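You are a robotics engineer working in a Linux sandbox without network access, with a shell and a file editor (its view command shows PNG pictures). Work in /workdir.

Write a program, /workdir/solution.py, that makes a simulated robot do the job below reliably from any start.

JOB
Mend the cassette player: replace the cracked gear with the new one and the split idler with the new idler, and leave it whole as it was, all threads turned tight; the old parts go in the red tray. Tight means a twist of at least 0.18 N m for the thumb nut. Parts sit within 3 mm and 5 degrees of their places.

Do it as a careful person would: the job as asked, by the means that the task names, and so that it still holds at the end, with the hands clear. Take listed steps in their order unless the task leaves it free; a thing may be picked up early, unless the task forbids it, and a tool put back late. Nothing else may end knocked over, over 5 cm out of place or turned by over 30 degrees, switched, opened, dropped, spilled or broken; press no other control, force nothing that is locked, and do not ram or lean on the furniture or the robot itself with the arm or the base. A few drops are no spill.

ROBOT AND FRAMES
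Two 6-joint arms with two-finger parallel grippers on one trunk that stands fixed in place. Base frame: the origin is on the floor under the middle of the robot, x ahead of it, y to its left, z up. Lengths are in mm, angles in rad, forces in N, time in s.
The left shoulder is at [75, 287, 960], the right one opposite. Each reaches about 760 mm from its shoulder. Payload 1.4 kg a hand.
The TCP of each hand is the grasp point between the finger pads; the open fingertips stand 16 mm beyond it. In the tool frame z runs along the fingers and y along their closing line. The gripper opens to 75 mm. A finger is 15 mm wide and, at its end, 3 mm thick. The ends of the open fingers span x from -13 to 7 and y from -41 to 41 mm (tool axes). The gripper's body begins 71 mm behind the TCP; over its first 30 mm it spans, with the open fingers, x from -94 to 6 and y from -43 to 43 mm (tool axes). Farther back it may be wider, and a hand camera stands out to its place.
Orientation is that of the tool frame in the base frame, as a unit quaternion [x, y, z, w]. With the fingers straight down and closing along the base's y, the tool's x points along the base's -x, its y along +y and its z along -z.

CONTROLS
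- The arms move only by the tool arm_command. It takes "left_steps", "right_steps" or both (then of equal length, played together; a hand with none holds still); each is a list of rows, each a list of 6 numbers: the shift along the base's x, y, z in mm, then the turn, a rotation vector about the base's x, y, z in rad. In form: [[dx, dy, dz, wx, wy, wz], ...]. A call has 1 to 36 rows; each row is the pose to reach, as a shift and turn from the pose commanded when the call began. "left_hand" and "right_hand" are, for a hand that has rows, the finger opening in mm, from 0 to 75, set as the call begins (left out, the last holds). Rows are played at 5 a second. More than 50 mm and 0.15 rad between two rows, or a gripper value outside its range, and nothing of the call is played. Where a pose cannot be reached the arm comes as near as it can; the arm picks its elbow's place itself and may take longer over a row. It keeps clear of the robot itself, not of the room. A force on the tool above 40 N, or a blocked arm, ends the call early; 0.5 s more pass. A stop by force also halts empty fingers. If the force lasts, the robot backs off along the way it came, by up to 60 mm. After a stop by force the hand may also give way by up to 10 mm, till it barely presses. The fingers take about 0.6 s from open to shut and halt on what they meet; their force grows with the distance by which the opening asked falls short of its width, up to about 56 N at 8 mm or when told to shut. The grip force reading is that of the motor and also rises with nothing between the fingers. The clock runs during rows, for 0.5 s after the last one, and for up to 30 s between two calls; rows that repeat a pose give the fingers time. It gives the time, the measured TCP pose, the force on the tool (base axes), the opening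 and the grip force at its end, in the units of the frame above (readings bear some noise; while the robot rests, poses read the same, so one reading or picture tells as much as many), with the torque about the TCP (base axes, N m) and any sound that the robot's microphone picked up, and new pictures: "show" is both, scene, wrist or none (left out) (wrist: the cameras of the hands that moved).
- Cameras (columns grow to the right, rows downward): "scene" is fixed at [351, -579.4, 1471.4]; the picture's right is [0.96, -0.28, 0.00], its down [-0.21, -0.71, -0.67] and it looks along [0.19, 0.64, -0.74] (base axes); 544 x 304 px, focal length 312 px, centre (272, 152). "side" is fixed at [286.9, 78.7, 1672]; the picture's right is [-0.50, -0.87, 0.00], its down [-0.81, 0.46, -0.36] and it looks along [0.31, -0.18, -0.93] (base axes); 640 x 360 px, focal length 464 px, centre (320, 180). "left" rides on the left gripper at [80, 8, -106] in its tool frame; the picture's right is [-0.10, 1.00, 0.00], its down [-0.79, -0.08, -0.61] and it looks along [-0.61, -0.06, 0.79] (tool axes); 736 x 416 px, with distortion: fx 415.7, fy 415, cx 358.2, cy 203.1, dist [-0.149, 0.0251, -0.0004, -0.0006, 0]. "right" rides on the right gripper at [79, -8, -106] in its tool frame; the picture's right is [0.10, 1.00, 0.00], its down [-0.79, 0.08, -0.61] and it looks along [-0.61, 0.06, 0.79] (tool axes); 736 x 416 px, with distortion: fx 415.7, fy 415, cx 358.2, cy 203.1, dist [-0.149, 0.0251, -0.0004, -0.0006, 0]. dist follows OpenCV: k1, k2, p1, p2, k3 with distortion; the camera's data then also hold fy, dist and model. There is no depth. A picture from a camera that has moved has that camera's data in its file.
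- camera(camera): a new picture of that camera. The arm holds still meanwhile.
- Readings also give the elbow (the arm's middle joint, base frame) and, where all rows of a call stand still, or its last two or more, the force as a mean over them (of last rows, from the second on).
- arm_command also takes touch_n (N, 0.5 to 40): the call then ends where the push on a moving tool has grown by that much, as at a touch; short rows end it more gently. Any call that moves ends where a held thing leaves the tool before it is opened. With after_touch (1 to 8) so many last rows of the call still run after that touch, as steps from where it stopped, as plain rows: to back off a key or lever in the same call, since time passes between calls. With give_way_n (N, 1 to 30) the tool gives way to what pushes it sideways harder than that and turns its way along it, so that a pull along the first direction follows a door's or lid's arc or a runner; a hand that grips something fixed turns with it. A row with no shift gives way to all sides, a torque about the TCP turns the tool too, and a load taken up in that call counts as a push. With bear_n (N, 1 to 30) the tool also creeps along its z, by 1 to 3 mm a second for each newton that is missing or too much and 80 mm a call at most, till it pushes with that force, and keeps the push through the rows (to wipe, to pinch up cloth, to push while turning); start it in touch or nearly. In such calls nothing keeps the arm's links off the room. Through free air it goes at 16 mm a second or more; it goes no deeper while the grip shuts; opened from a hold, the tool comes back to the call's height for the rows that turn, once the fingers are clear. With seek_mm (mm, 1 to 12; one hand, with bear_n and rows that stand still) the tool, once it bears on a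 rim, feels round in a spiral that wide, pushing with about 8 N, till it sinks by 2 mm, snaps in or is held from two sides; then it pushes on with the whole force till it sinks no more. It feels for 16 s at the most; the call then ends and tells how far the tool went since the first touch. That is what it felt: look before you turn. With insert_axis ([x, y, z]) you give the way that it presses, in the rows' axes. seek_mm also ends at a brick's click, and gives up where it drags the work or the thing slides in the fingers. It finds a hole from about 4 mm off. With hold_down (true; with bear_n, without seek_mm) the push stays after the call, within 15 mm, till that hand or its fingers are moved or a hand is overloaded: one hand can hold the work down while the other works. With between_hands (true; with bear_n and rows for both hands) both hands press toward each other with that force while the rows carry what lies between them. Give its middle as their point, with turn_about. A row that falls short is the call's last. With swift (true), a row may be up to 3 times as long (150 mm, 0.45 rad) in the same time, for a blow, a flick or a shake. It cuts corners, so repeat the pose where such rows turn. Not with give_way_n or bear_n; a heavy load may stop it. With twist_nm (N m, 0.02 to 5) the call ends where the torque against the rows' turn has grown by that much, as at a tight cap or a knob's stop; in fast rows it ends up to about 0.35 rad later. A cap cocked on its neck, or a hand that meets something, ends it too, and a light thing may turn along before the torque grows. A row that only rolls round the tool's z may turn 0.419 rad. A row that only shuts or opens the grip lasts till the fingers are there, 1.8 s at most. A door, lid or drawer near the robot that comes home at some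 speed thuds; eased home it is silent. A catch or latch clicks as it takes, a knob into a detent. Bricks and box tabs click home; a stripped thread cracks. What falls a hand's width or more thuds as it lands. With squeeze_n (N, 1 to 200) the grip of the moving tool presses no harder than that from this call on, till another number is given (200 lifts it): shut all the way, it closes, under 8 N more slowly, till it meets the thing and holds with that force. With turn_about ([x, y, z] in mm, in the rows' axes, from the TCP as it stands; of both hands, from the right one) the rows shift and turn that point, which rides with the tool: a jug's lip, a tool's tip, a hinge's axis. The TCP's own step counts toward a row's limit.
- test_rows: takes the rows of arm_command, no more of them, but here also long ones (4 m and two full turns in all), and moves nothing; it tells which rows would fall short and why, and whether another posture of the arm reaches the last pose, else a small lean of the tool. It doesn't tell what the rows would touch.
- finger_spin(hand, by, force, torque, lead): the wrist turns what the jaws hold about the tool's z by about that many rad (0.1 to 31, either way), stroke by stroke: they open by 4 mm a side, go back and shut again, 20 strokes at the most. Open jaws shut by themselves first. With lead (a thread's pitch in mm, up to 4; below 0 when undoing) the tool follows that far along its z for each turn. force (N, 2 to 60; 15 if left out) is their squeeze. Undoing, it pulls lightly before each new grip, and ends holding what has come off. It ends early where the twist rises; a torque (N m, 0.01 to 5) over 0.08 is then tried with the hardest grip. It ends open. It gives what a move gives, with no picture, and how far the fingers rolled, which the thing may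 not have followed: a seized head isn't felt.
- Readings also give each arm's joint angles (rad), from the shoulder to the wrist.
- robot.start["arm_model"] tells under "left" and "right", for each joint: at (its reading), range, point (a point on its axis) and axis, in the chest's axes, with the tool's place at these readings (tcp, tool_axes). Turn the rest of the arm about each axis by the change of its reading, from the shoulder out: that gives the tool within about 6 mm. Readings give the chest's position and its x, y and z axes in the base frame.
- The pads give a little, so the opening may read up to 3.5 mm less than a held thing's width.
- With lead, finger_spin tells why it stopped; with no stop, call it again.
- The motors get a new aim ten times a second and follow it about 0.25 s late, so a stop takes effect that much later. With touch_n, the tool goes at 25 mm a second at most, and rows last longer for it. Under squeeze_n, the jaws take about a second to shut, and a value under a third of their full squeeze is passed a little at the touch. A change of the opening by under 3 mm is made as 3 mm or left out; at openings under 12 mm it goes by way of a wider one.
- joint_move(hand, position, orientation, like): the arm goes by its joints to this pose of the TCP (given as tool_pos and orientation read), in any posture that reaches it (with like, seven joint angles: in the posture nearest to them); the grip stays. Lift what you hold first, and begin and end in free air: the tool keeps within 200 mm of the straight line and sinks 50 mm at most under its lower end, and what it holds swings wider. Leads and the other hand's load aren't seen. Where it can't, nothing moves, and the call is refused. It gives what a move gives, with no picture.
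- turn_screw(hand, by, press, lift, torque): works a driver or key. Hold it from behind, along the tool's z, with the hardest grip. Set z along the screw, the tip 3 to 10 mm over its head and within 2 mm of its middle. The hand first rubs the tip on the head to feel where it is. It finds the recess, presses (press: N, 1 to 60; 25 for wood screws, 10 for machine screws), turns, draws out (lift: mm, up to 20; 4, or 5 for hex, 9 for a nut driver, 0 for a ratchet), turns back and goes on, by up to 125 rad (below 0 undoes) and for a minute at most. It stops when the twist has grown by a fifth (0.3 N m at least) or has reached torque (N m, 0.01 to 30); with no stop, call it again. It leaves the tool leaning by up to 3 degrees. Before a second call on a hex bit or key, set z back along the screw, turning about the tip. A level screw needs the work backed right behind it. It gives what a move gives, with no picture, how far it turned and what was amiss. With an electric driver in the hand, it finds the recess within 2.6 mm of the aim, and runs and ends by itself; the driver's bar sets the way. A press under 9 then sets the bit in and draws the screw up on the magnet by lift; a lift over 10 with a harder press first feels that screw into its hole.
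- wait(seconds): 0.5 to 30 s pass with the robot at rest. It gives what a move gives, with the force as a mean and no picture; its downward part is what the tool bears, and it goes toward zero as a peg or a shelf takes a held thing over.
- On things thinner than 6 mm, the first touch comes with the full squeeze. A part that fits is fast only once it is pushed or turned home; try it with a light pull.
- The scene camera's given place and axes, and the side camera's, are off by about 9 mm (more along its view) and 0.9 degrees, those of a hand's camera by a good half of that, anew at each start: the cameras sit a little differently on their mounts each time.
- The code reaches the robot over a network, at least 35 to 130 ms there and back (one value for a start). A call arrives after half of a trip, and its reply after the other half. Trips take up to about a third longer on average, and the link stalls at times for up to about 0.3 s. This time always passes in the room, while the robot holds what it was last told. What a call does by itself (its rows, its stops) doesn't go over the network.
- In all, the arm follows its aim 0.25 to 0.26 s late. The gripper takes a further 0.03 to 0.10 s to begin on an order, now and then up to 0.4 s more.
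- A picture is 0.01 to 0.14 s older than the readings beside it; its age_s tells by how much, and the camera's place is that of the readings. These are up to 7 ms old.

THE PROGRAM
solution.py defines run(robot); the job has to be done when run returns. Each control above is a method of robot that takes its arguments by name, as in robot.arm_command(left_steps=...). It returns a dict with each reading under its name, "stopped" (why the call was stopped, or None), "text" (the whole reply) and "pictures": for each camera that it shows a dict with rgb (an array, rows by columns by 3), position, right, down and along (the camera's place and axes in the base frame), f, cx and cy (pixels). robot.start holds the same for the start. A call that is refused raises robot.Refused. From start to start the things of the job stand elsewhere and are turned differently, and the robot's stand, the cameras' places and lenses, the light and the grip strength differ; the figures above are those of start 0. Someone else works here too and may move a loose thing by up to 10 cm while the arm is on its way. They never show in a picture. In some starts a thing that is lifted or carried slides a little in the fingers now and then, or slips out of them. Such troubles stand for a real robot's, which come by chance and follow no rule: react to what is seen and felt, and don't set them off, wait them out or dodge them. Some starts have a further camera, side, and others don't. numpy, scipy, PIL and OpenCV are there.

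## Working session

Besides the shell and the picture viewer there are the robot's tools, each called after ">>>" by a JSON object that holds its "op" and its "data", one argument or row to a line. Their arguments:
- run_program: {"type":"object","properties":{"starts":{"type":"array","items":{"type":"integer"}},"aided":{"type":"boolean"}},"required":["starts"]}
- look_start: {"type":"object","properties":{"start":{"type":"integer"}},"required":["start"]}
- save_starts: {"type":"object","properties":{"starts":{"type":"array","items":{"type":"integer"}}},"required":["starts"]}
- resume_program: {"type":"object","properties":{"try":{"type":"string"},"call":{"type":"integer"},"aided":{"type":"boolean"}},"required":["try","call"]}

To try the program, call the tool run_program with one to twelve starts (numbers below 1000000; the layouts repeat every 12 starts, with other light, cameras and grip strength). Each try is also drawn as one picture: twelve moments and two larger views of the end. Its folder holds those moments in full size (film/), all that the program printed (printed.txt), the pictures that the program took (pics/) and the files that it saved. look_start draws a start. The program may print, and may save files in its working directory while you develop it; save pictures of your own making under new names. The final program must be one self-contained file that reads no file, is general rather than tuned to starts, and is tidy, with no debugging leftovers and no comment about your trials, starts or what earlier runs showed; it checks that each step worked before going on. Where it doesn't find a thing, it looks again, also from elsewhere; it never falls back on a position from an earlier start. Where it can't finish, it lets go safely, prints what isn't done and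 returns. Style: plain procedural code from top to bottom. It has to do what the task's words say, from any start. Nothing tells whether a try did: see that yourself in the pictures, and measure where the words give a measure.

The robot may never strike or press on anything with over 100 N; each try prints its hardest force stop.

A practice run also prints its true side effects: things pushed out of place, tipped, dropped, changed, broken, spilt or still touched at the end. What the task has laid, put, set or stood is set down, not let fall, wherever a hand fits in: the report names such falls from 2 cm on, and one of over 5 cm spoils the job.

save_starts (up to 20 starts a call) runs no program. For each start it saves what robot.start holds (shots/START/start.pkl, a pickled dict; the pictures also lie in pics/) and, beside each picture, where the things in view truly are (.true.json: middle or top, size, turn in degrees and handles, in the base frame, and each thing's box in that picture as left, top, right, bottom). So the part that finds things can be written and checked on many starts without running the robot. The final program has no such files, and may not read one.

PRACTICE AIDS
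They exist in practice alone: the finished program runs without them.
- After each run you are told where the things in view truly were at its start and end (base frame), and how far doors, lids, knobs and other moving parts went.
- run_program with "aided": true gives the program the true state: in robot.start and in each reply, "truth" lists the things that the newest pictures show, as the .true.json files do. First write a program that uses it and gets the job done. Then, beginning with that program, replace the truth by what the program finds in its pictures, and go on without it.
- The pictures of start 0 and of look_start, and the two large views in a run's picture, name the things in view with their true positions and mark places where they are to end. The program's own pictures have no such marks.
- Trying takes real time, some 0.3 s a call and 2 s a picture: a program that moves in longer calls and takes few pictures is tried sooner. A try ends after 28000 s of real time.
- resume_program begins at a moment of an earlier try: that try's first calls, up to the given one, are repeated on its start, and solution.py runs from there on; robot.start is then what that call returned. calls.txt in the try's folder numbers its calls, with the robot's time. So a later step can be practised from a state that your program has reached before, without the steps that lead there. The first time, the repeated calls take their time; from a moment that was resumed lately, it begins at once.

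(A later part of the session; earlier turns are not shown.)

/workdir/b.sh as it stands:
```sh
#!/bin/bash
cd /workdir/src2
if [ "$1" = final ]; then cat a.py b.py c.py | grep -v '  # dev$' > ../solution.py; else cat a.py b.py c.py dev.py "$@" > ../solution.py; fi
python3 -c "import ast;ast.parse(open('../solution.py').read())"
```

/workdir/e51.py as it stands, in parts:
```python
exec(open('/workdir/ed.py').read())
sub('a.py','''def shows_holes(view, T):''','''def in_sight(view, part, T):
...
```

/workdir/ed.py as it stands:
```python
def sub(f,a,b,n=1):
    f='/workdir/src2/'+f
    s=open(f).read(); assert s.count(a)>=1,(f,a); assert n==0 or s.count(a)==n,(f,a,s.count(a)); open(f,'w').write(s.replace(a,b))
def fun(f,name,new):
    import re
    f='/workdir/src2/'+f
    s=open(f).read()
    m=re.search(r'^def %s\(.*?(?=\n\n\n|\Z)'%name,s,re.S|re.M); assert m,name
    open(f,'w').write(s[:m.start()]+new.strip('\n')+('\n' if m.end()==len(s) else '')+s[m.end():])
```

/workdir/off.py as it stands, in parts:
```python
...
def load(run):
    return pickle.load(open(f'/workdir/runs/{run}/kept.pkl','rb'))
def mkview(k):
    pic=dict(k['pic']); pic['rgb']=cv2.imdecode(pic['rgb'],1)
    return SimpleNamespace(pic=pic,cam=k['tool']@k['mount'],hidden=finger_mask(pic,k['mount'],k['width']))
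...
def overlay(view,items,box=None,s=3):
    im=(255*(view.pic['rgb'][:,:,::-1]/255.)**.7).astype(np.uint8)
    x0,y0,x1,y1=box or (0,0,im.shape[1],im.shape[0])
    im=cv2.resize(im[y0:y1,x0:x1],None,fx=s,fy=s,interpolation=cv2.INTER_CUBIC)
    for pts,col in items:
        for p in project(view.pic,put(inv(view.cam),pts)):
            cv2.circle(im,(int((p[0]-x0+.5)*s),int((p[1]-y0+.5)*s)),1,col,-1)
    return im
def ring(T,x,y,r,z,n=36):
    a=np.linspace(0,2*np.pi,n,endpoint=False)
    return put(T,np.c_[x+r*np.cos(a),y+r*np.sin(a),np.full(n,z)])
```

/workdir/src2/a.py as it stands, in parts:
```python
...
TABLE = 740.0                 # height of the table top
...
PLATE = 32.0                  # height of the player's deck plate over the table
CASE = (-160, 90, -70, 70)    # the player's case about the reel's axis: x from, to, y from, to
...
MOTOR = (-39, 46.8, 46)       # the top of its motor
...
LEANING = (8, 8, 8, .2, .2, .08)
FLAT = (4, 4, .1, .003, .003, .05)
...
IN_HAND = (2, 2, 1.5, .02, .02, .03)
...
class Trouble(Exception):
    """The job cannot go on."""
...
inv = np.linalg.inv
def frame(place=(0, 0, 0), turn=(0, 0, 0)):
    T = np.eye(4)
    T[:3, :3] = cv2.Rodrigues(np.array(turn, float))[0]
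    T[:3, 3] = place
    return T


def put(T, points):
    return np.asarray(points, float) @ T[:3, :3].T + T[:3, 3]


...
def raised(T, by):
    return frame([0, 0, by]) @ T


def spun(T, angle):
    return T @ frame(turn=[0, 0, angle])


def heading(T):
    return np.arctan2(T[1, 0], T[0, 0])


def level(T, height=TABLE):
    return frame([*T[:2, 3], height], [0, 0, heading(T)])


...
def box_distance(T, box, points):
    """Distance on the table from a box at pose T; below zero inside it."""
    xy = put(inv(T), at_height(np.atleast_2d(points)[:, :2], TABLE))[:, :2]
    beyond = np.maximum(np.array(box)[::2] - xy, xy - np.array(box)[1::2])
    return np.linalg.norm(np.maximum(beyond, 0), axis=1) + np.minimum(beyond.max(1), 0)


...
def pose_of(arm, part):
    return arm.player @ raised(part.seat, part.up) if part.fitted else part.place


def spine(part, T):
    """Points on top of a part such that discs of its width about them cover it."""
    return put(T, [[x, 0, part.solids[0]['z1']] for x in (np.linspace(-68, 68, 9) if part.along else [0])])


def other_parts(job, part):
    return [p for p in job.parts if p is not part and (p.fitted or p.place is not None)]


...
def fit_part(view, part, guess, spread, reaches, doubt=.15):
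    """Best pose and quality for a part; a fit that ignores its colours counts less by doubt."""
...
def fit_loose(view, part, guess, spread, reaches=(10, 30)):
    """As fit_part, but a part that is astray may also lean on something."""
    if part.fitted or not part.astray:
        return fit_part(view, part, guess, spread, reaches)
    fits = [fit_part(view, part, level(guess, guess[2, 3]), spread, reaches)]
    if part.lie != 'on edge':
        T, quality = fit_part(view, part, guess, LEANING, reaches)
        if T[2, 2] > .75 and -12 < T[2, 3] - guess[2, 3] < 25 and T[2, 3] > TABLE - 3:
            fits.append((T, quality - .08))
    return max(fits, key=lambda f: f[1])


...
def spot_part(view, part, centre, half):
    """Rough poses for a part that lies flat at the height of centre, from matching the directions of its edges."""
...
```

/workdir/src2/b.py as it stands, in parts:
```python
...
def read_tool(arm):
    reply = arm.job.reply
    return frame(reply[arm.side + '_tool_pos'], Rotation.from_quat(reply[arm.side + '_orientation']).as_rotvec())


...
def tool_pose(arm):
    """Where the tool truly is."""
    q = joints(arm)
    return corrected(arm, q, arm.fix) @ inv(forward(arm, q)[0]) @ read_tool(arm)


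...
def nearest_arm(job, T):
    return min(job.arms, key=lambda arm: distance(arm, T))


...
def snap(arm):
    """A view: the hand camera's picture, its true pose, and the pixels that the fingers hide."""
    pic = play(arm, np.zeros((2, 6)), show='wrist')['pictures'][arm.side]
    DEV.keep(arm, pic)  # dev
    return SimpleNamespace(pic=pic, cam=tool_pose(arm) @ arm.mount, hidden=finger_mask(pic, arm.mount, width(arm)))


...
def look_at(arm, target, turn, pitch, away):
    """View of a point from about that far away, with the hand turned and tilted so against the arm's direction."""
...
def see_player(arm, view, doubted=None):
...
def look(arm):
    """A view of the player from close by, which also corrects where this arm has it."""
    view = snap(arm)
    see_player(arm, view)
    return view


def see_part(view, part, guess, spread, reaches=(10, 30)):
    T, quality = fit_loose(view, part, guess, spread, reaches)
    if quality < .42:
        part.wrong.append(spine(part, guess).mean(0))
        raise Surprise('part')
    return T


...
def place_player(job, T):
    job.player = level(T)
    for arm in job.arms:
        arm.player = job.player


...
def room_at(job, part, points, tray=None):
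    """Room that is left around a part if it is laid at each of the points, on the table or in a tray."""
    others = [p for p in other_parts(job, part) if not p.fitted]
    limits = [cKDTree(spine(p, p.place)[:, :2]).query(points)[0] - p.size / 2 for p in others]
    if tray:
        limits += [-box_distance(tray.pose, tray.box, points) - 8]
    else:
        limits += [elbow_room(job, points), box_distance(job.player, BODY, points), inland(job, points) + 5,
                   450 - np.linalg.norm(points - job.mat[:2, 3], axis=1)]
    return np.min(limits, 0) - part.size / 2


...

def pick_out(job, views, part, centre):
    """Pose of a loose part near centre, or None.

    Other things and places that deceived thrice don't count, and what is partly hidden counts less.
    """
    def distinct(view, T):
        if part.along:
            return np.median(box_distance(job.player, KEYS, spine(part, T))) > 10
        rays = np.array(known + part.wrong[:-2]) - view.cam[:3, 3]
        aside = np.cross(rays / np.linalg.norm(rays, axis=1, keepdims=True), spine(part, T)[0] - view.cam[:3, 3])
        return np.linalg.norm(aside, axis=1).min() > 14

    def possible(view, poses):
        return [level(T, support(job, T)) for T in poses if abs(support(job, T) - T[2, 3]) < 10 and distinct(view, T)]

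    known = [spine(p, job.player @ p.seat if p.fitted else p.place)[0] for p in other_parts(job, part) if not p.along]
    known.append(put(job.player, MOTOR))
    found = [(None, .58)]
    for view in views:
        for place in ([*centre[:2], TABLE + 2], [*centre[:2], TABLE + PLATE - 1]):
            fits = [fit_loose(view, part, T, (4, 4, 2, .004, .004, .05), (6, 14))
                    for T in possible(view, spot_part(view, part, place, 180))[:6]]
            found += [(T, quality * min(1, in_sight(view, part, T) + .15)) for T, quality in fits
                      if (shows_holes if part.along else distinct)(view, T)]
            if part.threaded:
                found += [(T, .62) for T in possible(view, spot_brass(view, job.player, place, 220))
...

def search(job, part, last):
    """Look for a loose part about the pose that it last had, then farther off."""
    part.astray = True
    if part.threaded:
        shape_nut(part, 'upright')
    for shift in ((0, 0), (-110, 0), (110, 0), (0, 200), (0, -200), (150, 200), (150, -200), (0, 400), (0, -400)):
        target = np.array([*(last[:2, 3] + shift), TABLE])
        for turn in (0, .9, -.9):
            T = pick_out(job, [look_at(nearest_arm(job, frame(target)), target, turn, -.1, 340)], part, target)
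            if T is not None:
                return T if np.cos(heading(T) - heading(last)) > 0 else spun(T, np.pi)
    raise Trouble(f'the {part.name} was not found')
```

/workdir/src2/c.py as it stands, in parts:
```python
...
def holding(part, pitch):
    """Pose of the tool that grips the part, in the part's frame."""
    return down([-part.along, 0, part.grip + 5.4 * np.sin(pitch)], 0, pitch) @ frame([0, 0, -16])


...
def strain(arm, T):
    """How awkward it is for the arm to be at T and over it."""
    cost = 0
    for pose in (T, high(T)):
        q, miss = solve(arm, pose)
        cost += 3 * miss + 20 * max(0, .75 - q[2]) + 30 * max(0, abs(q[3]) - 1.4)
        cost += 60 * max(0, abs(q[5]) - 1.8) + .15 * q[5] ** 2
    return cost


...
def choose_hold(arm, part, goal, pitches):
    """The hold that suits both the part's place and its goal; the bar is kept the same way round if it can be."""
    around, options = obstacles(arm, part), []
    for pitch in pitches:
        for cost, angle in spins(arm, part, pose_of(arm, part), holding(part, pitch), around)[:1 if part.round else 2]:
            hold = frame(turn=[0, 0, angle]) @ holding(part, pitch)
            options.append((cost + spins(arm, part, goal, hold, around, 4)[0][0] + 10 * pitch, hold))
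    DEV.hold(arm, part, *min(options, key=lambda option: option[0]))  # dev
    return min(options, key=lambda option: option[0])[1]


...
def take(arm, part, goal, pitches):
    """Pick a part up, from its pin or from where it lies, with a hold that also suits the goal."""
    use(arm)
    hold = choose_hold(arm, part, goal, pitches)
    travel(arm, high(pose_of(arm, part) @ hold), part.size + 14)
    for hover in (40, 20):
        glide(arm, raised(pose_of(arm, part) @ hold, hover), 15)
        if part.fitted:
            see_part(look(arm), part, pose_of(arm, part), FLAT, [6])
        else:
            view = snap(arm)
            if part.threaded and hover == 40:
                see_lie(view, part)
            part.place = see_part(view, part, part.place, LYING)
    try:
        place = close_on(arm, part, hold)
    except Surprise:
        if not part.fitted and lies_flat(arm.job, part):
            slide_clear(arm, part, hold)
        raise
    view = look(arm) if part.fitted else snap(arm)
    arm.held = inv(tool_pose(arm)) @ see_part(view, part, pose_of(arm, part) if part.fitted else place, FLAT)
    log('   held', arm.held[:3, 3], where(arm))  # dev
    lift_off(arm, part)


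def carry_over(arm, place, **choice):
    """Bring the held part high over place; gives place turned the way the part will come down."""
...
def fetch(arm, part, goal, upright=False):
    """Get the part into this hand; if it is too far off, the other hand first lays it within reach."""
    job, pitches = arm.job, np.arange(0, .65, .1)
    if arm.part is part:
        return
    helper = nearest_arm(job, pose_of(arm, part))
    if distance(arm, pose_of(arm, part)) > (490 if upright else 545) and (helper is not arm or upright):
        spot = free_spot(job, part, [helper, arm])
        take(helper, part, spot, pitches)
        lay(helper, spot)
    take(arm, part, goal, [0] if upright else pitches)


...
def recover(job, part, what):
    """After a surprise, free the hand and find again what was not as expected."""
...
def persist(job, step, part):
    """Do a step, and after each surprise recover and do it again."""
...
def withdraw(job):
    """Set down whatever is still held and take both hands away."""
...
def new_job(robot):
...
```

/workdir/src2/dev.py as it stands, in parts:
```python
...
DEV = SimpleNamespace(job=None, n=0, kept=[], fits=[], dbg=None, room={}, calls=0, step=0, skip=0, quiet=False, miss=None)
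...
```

View /tmp/v.png

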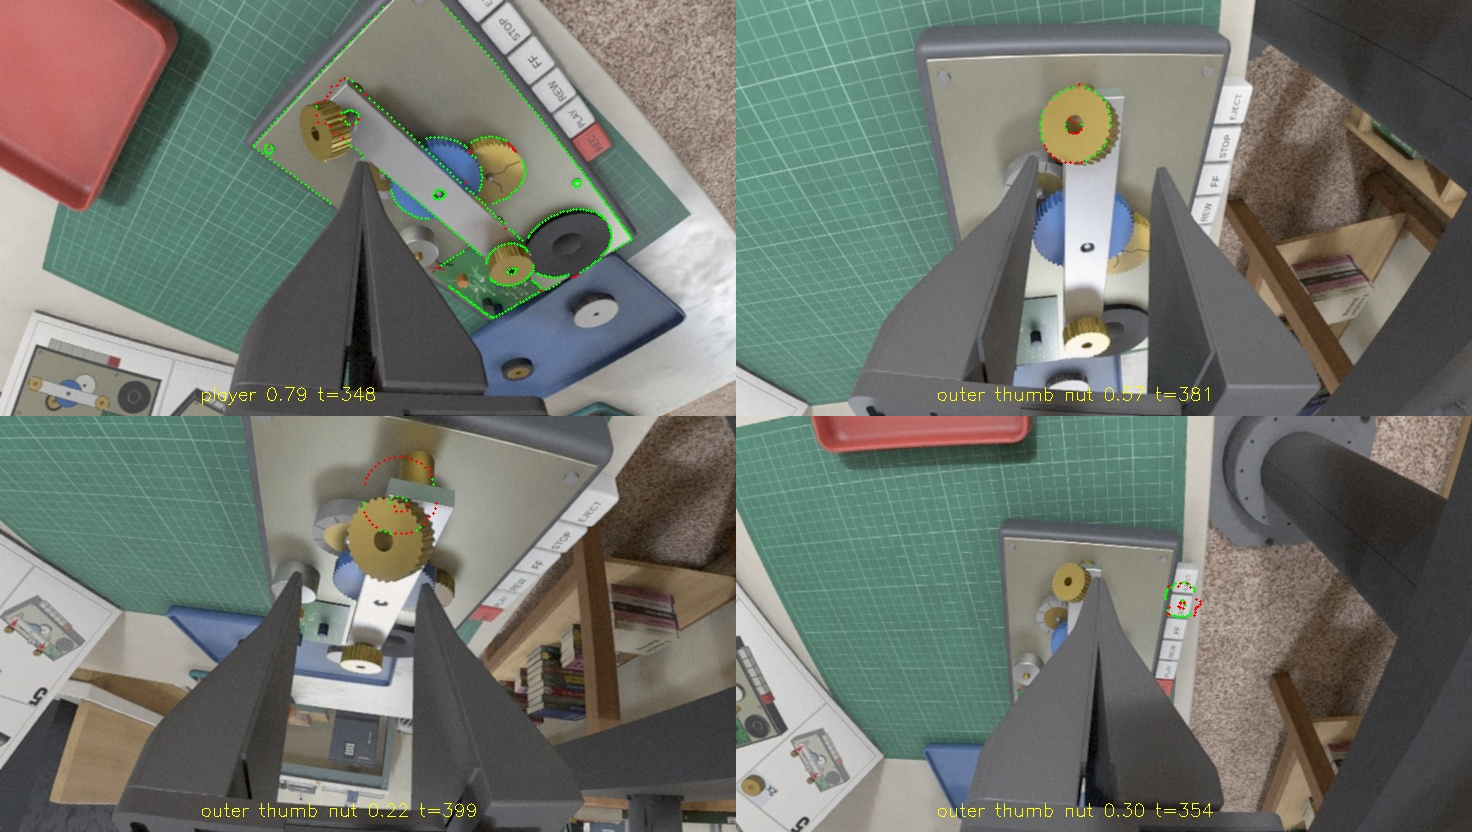

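```bash
cd /workdir; sed -n '/=== step 9/,/=== step 10/p' runs/051_start218/log.txt | grep -v "stops so far" | cut -c1-250 | head -32; echo; sed -n '/=== step 9/,/=== step 10/p' runs/051_start221/log.txt | cut -c1-220 | head -12; echo; grep -A1 "left the tool" runs/0{2[0-9],30,37,51}_start*/log.txt | grep SURPRISE | sed 's/ax .*lead \[[^]]*\]//' | cut -c1-230
```

```text
 960 #159 === step 9 mount reel wheel call 595
 960 #159 take reel wheel right pitch 0.0 cost 2.3 d 332 turn -0.0
 967 #160    see reel wheel 0.64 0.62 0.50 0.61 [-0.4 -0.8  2.3 -0.   0.   0. ]
 969 #161    see reel wheel 0.75 0.63 0.75 0.63 [-0.6  0.1  0.2 -0.   0.1 -0. ]
 981 #162    see reel wheel 0.68 0.62 0.68 0.62 [ 0.3  0.7  0.9 -0.   0.  -0. ]
 993 #162      steps 2.9/-2 3.6/-2 4.2/-2 3.6/-2 4.0/-2 0.3/-6 0.6/-9 3.2/-1 5.2/0 3.3/-1 2.8/-2 1.8/-4 0.4/-8 0.5/-11
 995 #162    slid [-30.   0.]
 995 #162 SURPRISE way tip [ 227.  -151.3   19.4] ax [2.3 4. ] yaw 61 q2 1.98 q5 -0.06 w 0.0 F [2.9, 1.2, 4.5] Mz -0.14 lead [-26.2   2.7 -14.1   0.6   5.6   0.2] [('reel wheel', [411.0, -346.0, 750.0], -72.0, 5)]
1002 #163    see reel wheel 0.77 0.56 0.77 0.56 [ 2.3  0.3 -1.  -0.   0.   0. ]
1002 #164    see reel wheel 0.86 0.68 0.86 0.69 [-1.6 -0.2  2.3 -2.  10.  -0. ]
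1002 #165    see reel wheel 0.11 0.29 0.76 0.29 [  9.7 -10.2  -0.6   0.    0.    0. ]
1002 #166    see reel wheel 0.13 0.42 0.87 0.68 [  5.7 -10.6   2.6  -1.7  10.4  -0. ]
1002 #166 pick out reel wheel [('0.76', array([ 434.3, -326.1,  742.6])), ('0.76', array([ 434.5, -326.1,  742.3]))]
1002 #166 spot reel wheel [ 442. -324.] yaw 0.0 room 13 cost 46 [330]
1002 #166 take reel wheel right pitch 0.0 cost 1.7 d 328 turn 0.8
1008 #167    see reel wheel 0.68 0.65 0.68 0.65 [ 1.3  2.8 -2.6 -0.   0.   0. ]
1008 #168    see reel wheel 0.81 0.68 0.81 0.68 [-0.1  1.7 -1.1 -3.  -4.3  0.7]
1010 #169    see reel wheel 0.59 0.61 0.57 0.61 [ 1.2  0.9 -0.5 -0.   0.  -0. ]
1010 #170    see reel wheel 0.70 0.63 0.69 0.63 [ 1.1  1.1 -1.3  0.6 -1.6  0.1]
1023 #170      steps 1.6/0 3.1/-1 3.6/-1 5.1/0 2.4/-1 3.4/-2 0.5/-5 6.4/-3 0.8/-6 0.5/-10 1.1/-13
1023 #170    floor True -1.1 -0.9 [ -2.9   2.  -12.9]
1030 #171    see reel wheel 0.54 0.42 0.55 0.40 [-0.3  1.5  0.   0.  -0.  -0. ]
1030 #172    see reel wheel 0.61 0.55 0.63 0.54 [-0.   2.  -0.7  2.7 -1.2 -0.1]
1030 #172    held [-0.9  0.6 27.9] tip [ 222.  -151.2   14. ] ax [ 1.8 -6.2] yaw 104 q2 1.83 q5 -0.68 w 48.5 F [1.7, -0.9, -1.0] Mz 0.02 lead [ 1.1 -0.7  2.7 -0.  -0.3  0.1]
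1039 #173    see reel wheel 0.70 0.73 0.69 0.74 [-0.3  0.8  0.   0.1 -0.1  0. ]
1049 #173      steps 3.4/1 3.8/0 4.5/1 1.1/-2 0.5/-6 0.7/-9 0.7/-12
1049 #173 lay reel wheel True [ 0.8  1.1 -3.7] [ -0.6  -2.2 -12.3] [ 442.8 -322.9  736.3]
1053 #173 take reel wheel right pitch 0.0 cost 3.2 d 331 turn -0.0
1061 #174    see reel wheel 0.53 0.62 0.53 0.62 [ 0.4  2.   3.7 -0.   0.  -0. ]
1063 #175    see reel wheel 0.74 0.62 0.74 0.64 [ 0.1  0.2 -0.5  0.   0.   0. ]
1073 #175      steps 4.3/-1 4.3/-0 3.0/-1 3.6/-2 4.8/-1 4.3/-1 3.9/-1 0.5/-5 0.5/-8 0.1/-12
1073 #175    floor True -1.1 -1.6 [ -1.4  -0.  -11.9]

 967 #164 === step 9 mount reel wheel call 585
 967 #164 take reel wheel right pitch 0.0 cost 1.2 d 496 turn -1.7
 974 #165    see reel wheel 0.84 0.59 0.84 0.59 [ 0.6 -2.2  0.9 -0.   0.  -0. ]
 976 #166    see reel wheel 0.82 0.66 0.82 0.66 [ 0.1  0.1 -0.1 -0.1  0.   0. ]
 990 #166      steps -0.5/-3 5.6/-2 2.4/-3 1.9/-5 4.4/-5 4.1/-5 3.6/-5 3.7/-6 2.7/-7 0.1/-11 -0.4/-15
 990 #166    floor True -1.2 0.4 [ -1.1  -1.4 -15.3]
 997 #167    see reel wheel 0.29 0.17 0.29 0.20 [ 1.6  0.1  0.   0.   0.  -0. ]
 997 #167 SURPRISE part tip [ 52.7 121.9  13.2] ax [0.3 0.1] yaw 16 q2 0.98 q5 1.49 w 48.4 F [1.1, 0.0, 0.5] Mz 0.03 lead [-1.  -0.9 -2.3 -0.1  0.  -0.1] [('reel wheel', [554.0, -196.0, 753.0], -140.0, 0)]
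1005 #168    see reel wheel 0.60 0.60 0.60 0.60 [ 0.8  1.7  0.3  0.  -0.  -0. ]
1005 #169    see reel wheel 0.86 0.61 0.86 0.71 [-0.5  0.6  3.  -5.2  7.4 -0. ]
1005 #170    see reel wheel 0.13 0.25 0.29 0.24 [ 0.9 12.   2.9 -0.  -0.   0. ]
1005 #171    see reel wheel 0.14 0.35 0.36 0.35 [  2.2  10.8  -7.8 -18.8  -3.   -0. ]

runs/024_start10/log.txt- 529 #99 SURPRISE part tip [-65.4   0.7 117.6]  [('thumb nut', [509.0, -61.0, 781.0], -132.0, 180), ('thumb nut', [397.0, -262.0, 747.0], -125.0, 0)]
runs/024_start10/log.txt-1406 #255 SURPRISE part tip [194.1 -58.9  13. ]  [('thumb nut', [396.0, -322.0, 747.0], -66.0, 180), ('thumb nut', [463.0, -196.0, 808.0], -146.0, 0)]
runs/025_start0/log.txt-1087 #211 SURPRISE part tip [60.6  5.1 85.5]  [('thumb nut', [448.0, 368.0, 747.0], 96.0, 0), ('thumb nut', [415.0, -118.0, 814.0], -158.0, 0)]
runs/030_start12/log.txt- 338 #79 SURPRISE part tip [103.2 -17.1 114.4]  [('thumb nut', [438.0, 22.0, 808.0], -92.0, 0), ('thumb nut', [249.0, -280.0, 342.0], 8.0, 71)]
runs/037_start30/log.txt- 788 #144 SURPRISE part tip [20.4 19.2 95.1]  []
runs/037_start35/log.txt-1139 #202 SURPRISE part tip [  -8.7 -133.6   17.1]  []
runs/051_start216/log.txt- 342 #79 SURPRISE part tip [ 66.7   1.9 101.1]  [('thumb nut', [434.0, 31.0, 808.0], -97.0, 0), ('thumb nut', [423.0, -106.0, 813.0], -26.0, 50)]
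```

```bash
cd /workdir; python3 - <<'E'
import cv2,numpy as np
ims=[cv2.imread(f) for f in ('runs/051_start221/d166.jpg','runs/051_start221/d167.jpg','runs/051_start218/d161.jpg','runs/051_start213/d190.jpg')]
cv2.imwrite('/tmp/v.png',np.vstack([np.hstack(ims[:2]),np.hstack(ims[2:])]))
E
```

```text
(no output)
```

View /tmp/v.png

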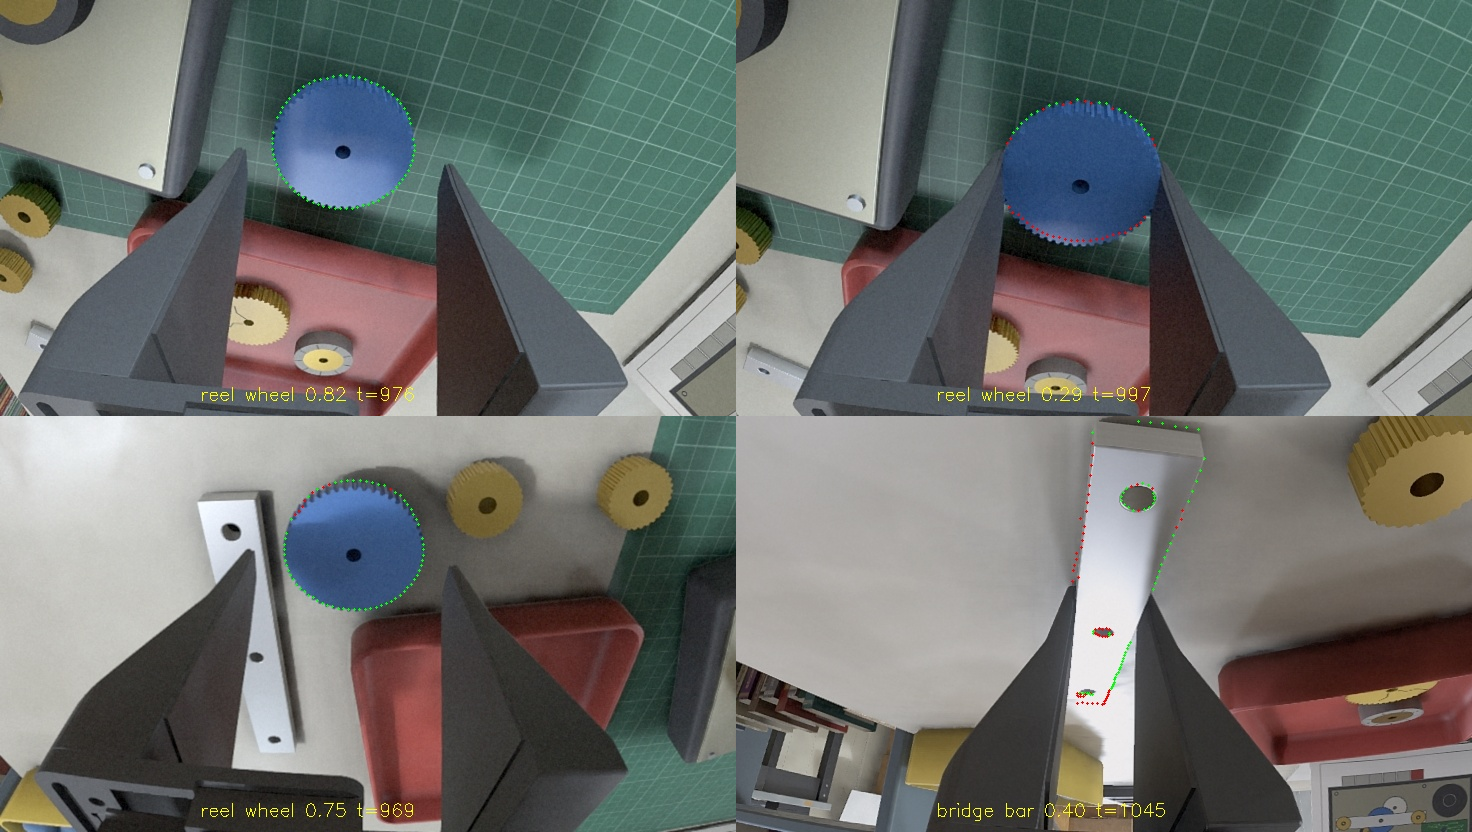

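```bash
cd /workdir; grep " spot \| lay \| mat " runs/051_start218/log.txt | cut -c1-150; grep -m3 "SAID" runs/051_start218/log.txt | cut -c1-400;  sed -n 598,612p runs/051_start218/calls.txt | tr '\n' ';'; echo; grep -h " spot " runs/051_start*/log.txt | grep -v "cracked\|split" | awk '{for(i=1;i<=NF;i++) if($i=="room") print $(i+1)}' | sort -n | tr '\n' ' '; python3 - <<'E'
import pickle,numpy as np
np.set_printoptions(precision=1,suppress=True,linewidth=200)
kept=pickle.load(open('/workdir/runs/051_start218/kept.pkl','rb'))
for k in kept:
    if 960<k['t']<985:
        print(k['t'],k['tool'][:3,3],k['tool'][:3,1],k['width'],[(n,None if p is None else p[:3,3]) for n,f,u,p in k['parts'] if not f][:4])
        print('   ',[(t['name'],t['centre'],t['yaw']) for t in k['truth'] if t['name'] in('reel wheel','bridge bar','thumb nut','red tray')])
E
```

```text
  74 #14 mat [11907] [414.8 398.3] [554.8  13.4]
 112 #49 spot outer thumb nut [ 418. -216.] yaw 0.0 room 34 cost 9 [314]
 360 #77 lay outer thumb nut True [ 2.   0.4 -4. ] [ -4.2  -0.3 -13.5] [ 420.  -215.6  736. ]
 365 #77 spot inner thumb nut [ 424. -276.] yaw 0.0 room 35 cost 11 [311]
 611 #105 lay inner thumb nut True [ 1.1  0.  -4.2] [ -2.1   1.3 -13.8] [ 425.1 -276.   735.8]
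 616 #105 spot bridge bar [ 502. -372.] yaw 0.0 room 35 cost 16 [397]
 645 #112 lay bridge bar True [ 2.  -0.6 -4.8] [ -3.8   0.6 -12. ] [ 504.  -372.6  735.2]
 650 #112 spot reel wheel [ 442. -324.] yaw 0.0 room 13 cost 46 [330]
 683 #119 lay reel wheel True [ 0.8 -0.5 -2.9] [  1.1   1.3 -10.9] [ 442.8 -324.5  737.1]
 688 #119 spot cracked gear [ 544. -252.] yaw 0.0 room 34 cost 3 [433]
 718 #126 lay cracked gear True [ 0.4  0.8 -4.1] [ -1.1  -1.4 -12.1] [ 544.4 -251.2  739.9]
 722 #126 spot new gear [394. 126.] yaw 0.0 room 24 cost 46 [387, 504]
 761 #130 lay new gear True [-1.2  0.4 -1.6] [  2.7  -1.6 -11.9] [392.8 126.4 738.4]
 826 #139 spot split idler [ 592. -228.] yaw 0.0 room 13 cost 40 [483]
 854 #146 lay split idler True [ 1.8  1.  -3.6] [ -2.1   0.  -11.4] [ 593.8 -227.   740.4]
 858 #146 spot new idler [388. 120.] yaw 0.0 room 24 cost 41 [384, 496]
 899 #150 lay new idler True [-0.2  0.  -1.3] [  0.8  -1.5 -12.8] [387.8 120.  738.7]
1002 #166 spot reel wheel [ 442. -324.] yaw 0.0 room 13 cost 46 [330]
1049 #173 lay reel wheel True [ 0.8  1.1 -3.7] [ -0.6  -2.2 -12.3] [ 442.8 -322.9  736.3]
 978 #161 SAID stops so far: 1, the hardest at 40 N | stopped in row 2 (right hand): the force on the tool passed its limit at 40 N (the readings are from after the stop); the commanded pose is now the measured one
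 979 #161 SAID stops so far: 1, the hardest at 40 N
 980 #161 SAID stops so far: 1, the hardest at 40 N
598 966.7 s arm_command;599 967.8 s arm_command;600 968.7 s arm_command;601 969.7 s arm_command;602 970.6 s arm_command;603 971.6 s arm_command;604 972.6 s arm_command;605 973.7 s arm_command;606 974.7 s arm_command;607 975.6 s arm_command;608 976.6 s arm_command;609 977.8 s arm_command;610 978.6 s arm_command;611 980.4 s arm_command;612 981.3 s arm_command;
6 9 11 12 13 13 14 15 16 21 21 23 23 24 24 25 25 26 26 26 27 27 27 27 27 28 29 29 29 29 30 30 32 33 33 33 33 33 34 34 34 34 34 34 34 34 34 34 34 34 34 35 35 35 35 35 35 35 35 35 35 36 37 37 38 38 966.7 [ 445.1 -324.8  806.5] [ 0.1  1.  -0. ] 63.6 [('outer thumb nut', array([ 420. , -215.6,  736. ])), ('inner thumb nut', array([ 425.1, -276. ,  735.8])), ('bridge bar', array([ 504. , -372.6,  735.2])), ('reel wheel', array([ 442.8, -324.5,  737.1]))]
    [('reel wheel', [414.0, -346.0, 749.0], -72.0), ('bridge bar', [472.0, -396.0, 744.0], -3.0), ('thumb nut', [399.0, -298.0, 747.0], -128.0), ('thumb nut', [396.0, -239.0, 747.0], -117.0), ('red tray', [531.0, -281.0, 752.0], -86.0)]
968.7 [ 441.9 -325.9  786.3] [ 0.1  1.  -0. ] 63.6 [('outer thumb nut', array([ 420. , -215.6,  736. ])), ('inner thumb nut', array([ 425.1, -276. ,  735.8])), ('bridge bar', array([ 504. , -372.6,  735.2])), ('reel wheel', array([ 442.4, -325.3,  739.4]))]
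    [('reel wheel', [414.0, -346.0, 749.0], -72.0), ('bridge bar', [472.0, -396.0, 744.0], -3.0), ('thumb nut', [399.0, -298.0, 747.0], -128.0), ('thumb nut', [396.0, -239.0, 747.0], -117.0), ('red tray', [531.0, -281.0, 752.0], -86.0)]
981.3 [ 439.7 -324.4  807.7] [ 0.1  1.  -0. ] 63.6 [('outer thumb nut', array([ 420. , -215.6,  736. ])), ('inner thumb nut', array([ 425.1, -276. ,  735.8])), ('bridge bar', array([ 504. , -372.6,  735.2])), ('reel wheel', array([ 441.8, -325.2,  739.6]))]
    [('reel wheel', [414.0, -346.0, 749.0], -72.0), ('bridge bar', [472.0, -398.0, 744.0], -1.0), ('thumb nut', [399.0, -298.0, 747.0], -128.0), ('thumb nut', [396.0, -239.0, 747.0], -117.0), ('red tray', [531.0, -281.0, 752.0], -86.0)]
```

```bash
cd /workdir; cat src2/x_drop.py; cat dr.sh; grep "=== step" runs/051_start227/log.txt | cut -c1-80; grep "=== step" runs/051_start216/log.txt; grep -n "" runs/051_start216/calls.txt | sed -n '205,225p' | tr '\n' ';'
```

```text
def _run(robot):
    job = new_job(robot)
    DEV.skip = 0
    names, seed, count, over = open('/workdir/drop.txt').read().split()
    rng = np.random.default_rng(int(seed))
    def get(job, part):
        if not part.fitted and not lies_flat(job, part):
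            park(job, part)
        if part.lie != 'upright':
            turn_over(job, part)
        arm = arm_for(job, part, pose_of(arm_for(job, part, job.player), part))
        if part.fitted and part.threaded:
            unscrew(arm, part)
        fetch(arm, part, job.player @ part.seat)
    def truth(part):
        r = job.reply = robot.arm_command(right_steps=[[0] * 6] * 8, show='scene')
        return [(t['centre'], t['tilt']) for t in r['truth'] if part.threaded and t['name'] == 'thumb nut' and t['centre'][1] != 46 or t['name'] == part.name.replace('new ', '')]
    for name in names.split(','):
        part = next(p for p in job.parts if p.name.replace(' ', '_') == name)
        try:
            persist(job, get, part)
            for k in range(int(count)):
                arm, = holders(job, part)
                mode = over if over != 'mix' else ['seat', 'player', 'player'][k % 3]
                if mode == 'player':
                    xy = put(job.player, [rng.uniform(-80, 90), rng.uniform(-60, 20), 0])[:2]
                elif mode == 'seat':
                    xy = (job.player @ part.seat)[:2, 3] + rng.uniform(-3, 3, 2)
                else:
                    xy = free_spot(job, part, [arm])[:2, 3] + rng.uniform(-10, 10, 2)
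                a = rng.uniform(0, 2 * np.pi)
                v = np.array([np.cos(a), np.sin(a), 0, 0, 0, 0]) * rng.uniform(0, 25) * (mode != 'seat')
                if mode == 'seat':
                    place = carry_over(arm, frame([*(xy - (job.player @ part.seat)[:2, 3]), 0]) @ arm.player @ part.seat)
                    glide(arm, raised(place, part.pin - part.seat[2, 3] + rng.uniform(12, 35)) @ inv(arm.held), 10)
                else:
                    travel(arm, high(frame([*(xy - 3 * v[:2]), TABLE], [0, 0, heading(tool_pose(arm) @ arm.held)]) @ inv(arm.held)))
                arm.part = None
                play(arm, straight(v * 5, 5), part.size + 10)
                part.place = tool_pose(arm) @ arm.held
                log('DROP', name, k, mode, truth(part))
                recover(job, part, 'part')
                persist(job, get, part)
            persist(job, park, part)
        except Trouble as t:
            log('TROUBLE', t)
    withdraw(job)
d=$(ls -d /workdir/runs/* | tail -1); awk '/DROP/{printf "\n"; $1="";$3=""; printf "%s", $0} /pick out/{n++; printf "."} /SURPRISE/{printf " %s%s",$4,$2} /TROUBLE/{printf " TROUBLE"} /tipping/{printf " tip"} /bad grip/{printf " badgrip"} /   slid/{printf " SLID"} /   held/{printf " HELD"} /SETTLE/{printf " SETTLE"} /stopped in/{printf " STOP"}' $d/log.txt | sed 's/\.0,/,/g' | cut -c1-260; echo; tail -2 $d/printed.txt | cut -c1-200
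   0 #0 === step 0 prepare None call 0
  75 #47 === step 1 park outer thumb nut call 46
 318 #75 === step 2 park inner thumb nut call 162
 575 #105 === step 3 park bridge bar call 290
 611 #112 === step 4 park reel wheel call 317
 645 #119 === step 5 scrap cracked gear call 342
 679 #126 === step 6 mount new gear call 368
 771 #139 === step 7 scrap split idler call 436
 804 #146 === step 8 mount new idler call 461
 904 #161 === step 9 mount reel wheel call 534
 972 #174 === step 10 mount bridge bar call 590
1018 #183 === step 11 mount outer thumb nut call 630
1320 #227 === step 12 mount inner thumb nut call 797
1603 #265 === step 13 check_scrap cracked gear call 955
1607 #266 === step 14 check_scrap split idler call 957
1610 #267 === step 15 put_back None call 959
   0 #0 === step 0 prepare None call 0
  73 #45 === step 1 park outer thumb nut call 46
205:205 374.2 s arm_command;206:206 375.1 s arm_command;207:207 379.1 s arm_command;208:208 379.9 s arm_command;209:209 380.8 s arm_command;210:210 382.5 s arm_command;211:211 383.4 s arm_command;212:212 385.4 s arm_command;213:213 386.4 s arm_command;214:214 387.4 s arm_command;215:215 388.6 s arm_command;216:216 389.6 s arm_command;217:217 391.9 s arm_command;218:218 392.9 s arm_command;219:219 397.0 s arm_command;220:220 398.0 s arm_command;221:221 398.9 s arm_command;222:222 400.6 s arm_command;223:223 401.5 s arm_command;224:224 403.9 s arm_command;225:225 404.9 s arm_command;
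```

```bash
cd /workdir; cat > e52.py <<'E'
exec(open('/workdir/ed.py').read())
sub('a.py',"if T[2, 2] > .75 and -12 <","if T[2, 2] > min(.75, guess[2, 2] - .15) and -12 <",1)
sub('b.py',"450 - np.linalg.norm(points - job.mat[:2, 3], axis=1)]","520 - np.linalg.norm(points - job.mat[:2, 3], axis=1)]",1)
sub('b.py','''def pick_out(job, views, part, centre):''','''def look_alikes(job, part):
    """The tops of the other round things."""
    others = [p for p in other_parts(job, part) if not p.along]
    return [put(job.player, MOTOR)] + [spine(p, job.player @ p.seat if p.fitted else p.place)[0] for p in others]


def pick_out(job, views, part, centre):''',1)
sub('b.py','''        rays = np.array(known + part.wrong[:-2]) - view.cam[:3, 3]''','''        rays = np.array(look_alikes(job, part) + part.wrong[:-2]) - view.cam[:3, 3]''',1)
sub('b.py','''    known = [spine(p, job.player @ p.seat if p.fitted else p.place)[0] for p in other_parts(job, part) if not p.along]
    known.append(put(job.player, MOTOR))
''','',1)
sub('b.py','''def search(job, part, last):''','''def pick_out_perched(job, views, part, centre):
    """Pose of a part that leans on its pin or lies on the player's works, as all the views agree on it; or None."""
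    top = job.player @ frame([*part.seat[:2, 3], part.pin])
    guesses = [top] + [spun(top, way) @ frame([part.size / 6, 0, -2], [0, .8, 0])
                       for way in np.arange(8) * np.pi / 4 if not part.along]
    guesses += [T for view in views for up in (6, 18, 30)
                for T in spot_part(view, part, [*centre[:2], TABLE + PLATE + up], 90)[:2]]
    found = [(None, .62)]
    for T in guesses:
        qualities = []
        for view, spread in zip(views * 2, np.repeat([LEANING, np.divide(LEANING, 3)], len(views), 0)):
            T, quality = fit_part(view, part, T, spread, [10])
            qualities.append(quality)
        others = np.array(look_alikes(job, part) + part.wrong[:-2]) - spine(part, T).mean(0)
        if T[2, 2] > .4 and T[2, 3] > TABLE + PLATE - 3 and np.linalg.norm(others, axis=1).min() > 10:
            found.append((T, np.mean(qualities[-len(views):])))
    log('perched', part.name, [('%.2f' % q, put(inv(job.player), T[:3, 3]), '%.0f' % np.degrees(np.arccos(T[2, 2]))) for T, q in sorted(found[1:], key=lambda f: -f[1])[:5]])  # dev
    return max(found, key=lambda f: f[1])[0]


def search(job, part, last):''',1)
E
python3 e52.py; ./b.sh
cat > tperch.py <<'E'
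import sys,time
exec(open('/workdir/off.py').read())
DEV.best=lambda name: DEV.fits.clear()
def log(*a):
    if a[0]=='perched': print(*a)
kept=load('051_start216')
job,*_=pickle.load(open('runs/051_start216/ck1.pkl','rb'))
for ts in ((348,354,358),(350,354,358),(387,393,361)):
    ks=[min(kept,key=lambda k:abs(k['t']-t)) for t in ts]
    job.player=level(ks[0]['player']); nut=job.nuts[0]; nut.fitted=False; nut.astray=True
    arm=job.right; arm.part=None; views=[]
    for k in ks:
        v=mkview(k); arm.player=k['player']; see_player(arm,v); v.cam=job.player@inv(arm.player)@v.cam; views.append(v)
    t=time.time()
    T=pick_out_perched(job,views,nut,(job.player@nut.seat)[:3,3])
    print(time.time()-t)
    if T is not None:
        ims=[overlay(v,[(ring(T,0,0,12.6,14),(0,255,0)),(ring(T,0,0,12.6,4),(0,0,255))],None,1) for v in views]
        cv2.imwrite('/tmp/v%d.png'%ts[0],np.vstack(ims))
E
python3 tperch.py
```

```text
perched outer thumb nut [('0.78', array([67.4,  5.1, 65.4]), '49'), ('0.78', array([67.3,  5.1, 65.8]), '49'), ('0.46', array([72.1,  0.5, 73.8]), '56'), ('0.44', array([63. , 11.3, 56.1]), '12'), ('0.44', array([64.6, 11.8, 54.3]), '7')]
1.6176602840423584
perched outer thumb nut [('0.80', array([67.4,  5.4, 64.7]), '47'), ('0.79', array([67. ,  5.5, 64.5]), '45'), ('0.69', array([68.3,  5.7, 60.3]), '42'), ('0.53', array([63.6, 10.1, 53.2]), '9'), ('0.48', array([61.4, 11. , 51.3]), '6')]
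1.6268351078033447
perched outer thumb nut [('0.80', array([65.1,  6.2, 63.9]), '49'), ('0.80', array([65.1,  6.3, 63.8]), '49'), ('0.53', array([66. , 12. , 57.6]), '27'), ('0.52', array([68.6, 11.2, 64. ]), '24'), ('0.52', array([67.3, 11.1, 65.3]), '36')]
1.652144432067871
```

```bash
cd /workdir; cat > e53.py <<'E'
exec(open('/workdir/ed.py').read())
sub('b.py','if T[2, 2] > .4 and T[2, 3]','if T[2, 2] > .5 and T[2, 3]',1)
sub('b.py','''def pick_out_perched(job, views, part, centre):
    """Pose of a part that leans on its pin or lies on the player's works, as all the views agree on it; or None."""
''','''def find_perched(job, part, centre):
    """Pose of a part that leans on its pin or lies on the player near centre, as seen from three sides; or None."""
    arm, views = nearest_arm(job, frame(centre)), []
    for turn in (0, 1.1, -1.1):
        view = look_at(arm, np.array([*centre[:2], TABLE + 55]), turn, 0, 220)
        see_player(arm, view)
        view.cam = job.player @ inv(arm.player) @ view.cam
        views.append(view)
''',1)
sub('b.py','''    for shift in ((0, 0), (-110, 0), (110, 0), (0, 200), (0, -200), (150, 200), (150, -200), (0, 400), (0, -400)):
        target = np.array([*(last[:2, 3] + shift), TABLE])
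        for turn in (0, .9, -.9):
            T = pick_out(job, [look_at(nearest_arm(job, frame(target)), target, turn, -.1, 340)], part, target)
            if T is not None:
                return T if np.cos(heading(T) - heading(last)) > 0 else spun(T, np.pi)
    raise Trouble(f'the {part.name} was not found')''','''    T = find_perched(job, part, last[:3, 3]) if box_distance(job.player, CASE, last[:2, 3])[0] < 0 else None
    for shift in ((0, 0), (-110, 0), (110, 0), (0, 200), (0, -200), (150, 200), (150, -200), (0, 400), (0, -400)):
        target = np.array([*(last[:2, 3] + shift), TABLE])
        for turn in (0, .9, -.9):
            if T is None:
                T = pick_out(job, [look_at(nearest_arm(job, frame(target)), target, turn, -.1, 340)], part, target)
    if T is None:
        raise Trouble(f'the {part.name} was not found')
    return T if np.cos(heading(T) - heading(last)) > 0 else spun(T, np.pi)''',1)
sub('c.py','part.grip + 5.4 * np.sin(pitch)]','part.grip + 5.4 * abs(np.sin(pitch))]',1)
sub('c.py','''    """How awkward it is for the arm to be at T and over it."""
    cost = 0
''','''    """How awkward it is for the arm to be at T and over it, and for the fingers to close on a slant."""
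    cost = 100 * T[2, 1] ** 2
''',1)
sub('c.py','[0][0] + 10 * pitch, hold))','[0][0] + 10 * abs(pitch), hold))',1)
sub('c.py','''    job, pitches = arm.job, np.arange(0, .65, .1)
    if arm.part is part:
        return
''','''    if arm.part is part:
        return
    job, pitches = arm.job, np.arange(0 if pose_of(arm, part)[2, 2] > .9 else -.6, .65, .1)
''',1)
sub('c.py','''    view = look(arm) if part.fitted else snap(arm)
    arm.held = inv(tool_pose(arm)) @ see_part(view, part, pose_of(arm, part) if part.fitted else place, FLAT)
''','''    view = look(arm) if part.fitted else snap(arm)
    place = pose_of(arm, part) if part.fitted else place
    try:
        arm.held = inv(tool_pose(arm)) @ see_part(view, part, place, FLAT)
    except Surprise:
        arm.held = inv(tool_pose(arm)) @ see_part(view, part, place, IN_HAND)
''',1)
E
python3 e53.py; ./b.sh
python3 - <<'E'
t=[l.split() for l in open('/workdir/runs/051_start216/calls.txt')]
print([x for x in t if 336<float(x[1])<349])
E
cat > src2/x_lost.py <<'E'


def _run(robot):
    job = new_job(robot)
    DEV.skip = 0
    kept = pickle.load(open('/workdir/runs/051_start216/kept.pkl', 'rb'))
    k = min(kept, key=lambda k: abs(k['t'] - 330))
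    place_player(job, k['player'])
    nut = job.nuts[0]
    nut.fitted, nut.place = False, raised(job.player @ nut.seat, 30)
    job.left.out = False
    job.busy = job.right
    job.right.goal = read_tool(job.right)
    job.left.goal = read_tool(job.left)
    job.right.shut = True
    try:
        recover(job, nut, 'part')
        persist(job, park, nut)
    except Trouble as t:
        log('TROUBLE', t)
    withdraw(job)
E
./b.sh x_lost.py; echo /workdir/runs/051_start216/ck1.pkl > resume.txt
```

```text
[['183', '338.2', 's', 'arm_command'], ['184', '339.2', 's', 'arm_command'], ['185', '341.6', 's', 'arm_command'], ['186', '342.4', 's', 'arm_command'], ['187', '343.3', 's', 'arm_command'], ['188', '346.1', 's', 'arm_command'], ['189', '347.1', 's', 'arm_command'], ['190', '348.0', 's', 'arm_command']]
```

>>> {"op": "resume_program", "data": {
  "try": "051_start216",
  "call": 187,
  "aided": true
}}

```text
start 216: the program ran to its end; ended at 400 s after 40 calls; force stops 0; side effects: none; picture: runs/052_start216/film.png
truly, at the start (base frame, mm): cassette player middle [487.0, -31.0, 776.0], turned -109.0 degrees; gear middle [460.0, 215.0, 748.0], turned -90.0 degrees; idler middle [572.0, 236.0, 748.0], turned 14.0 degrees; reel wheel middle [484.0, -67.0, 782.0], turned -109.0 degrees; bridge bar middle [484.0, -67.0, 797.0], turned -109.0 degrees; thumb nut middle [505.0, -6.0, 808.0], turned -109.0 degrees; thumb nut middle [463.0, -129.0, 808.0], turned -109.0 degrees; cracked gear middle [471.0, -37.0, 777.0], turned -109.0 degrees; split idler middle [497.0, -93.0, 777.0], turned -109.0 degrees; deck scrap top [526.0, -260.0, 744.0], turned -93.0 degrees; red tray middle [526.0, -260.0, 752.0], turned -93.0 degrees;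 blue tray middle [525.0, 235.0, 746.0], turned -90.0 degrees
truly, at the end (base frame, mm): cassette player middle [421.0, 3.0, 776.0], turned -97.0 degrees; gear middle [460.0, 215.0, 748.0], turned -90.0 degrees; idler middle [572.0, 236.0, 748.0], turned 14.0 degrees; reel wheel middle [426.0, -33.0, 782.0], turned -98.0 degrees; bridge bar middle [426.0, -33.0, 797.0], turned -97.0 degrees; thumb nut middle [434.0, 31.0, 808.0], turned -97.0 degrees; thumb nut middle [398.0, -172.0, 747.0], turned 24.0 degrees; cracked gear middle [407.0, -7.0, 777.0], turned -97.0 degrees; split idler middle [443.0, -56.0, 777.0], turned -98.0 degrees; deck scrap top [526.0, -260.0, 744.0], turned -93.0 degrees; red tray middle [526.0, -260.0, 752.0], turned -93.0 degrees; blue tray middle [525.0, 235.0, 746.0], turned -90.0 degrees; orange t-shirt middle [641.0, 483.0, 781.0], its own corners (two of the hem, then the upper outer ends) [[640.0, 472.0, 783.0], [648.0, 476.0, 745.0], [660.0, 543.0, 745.0], [698.0, 440.0, 745.0]], the middle of its top edge [702.0, 488.0, 746.0], 17% lying open
```

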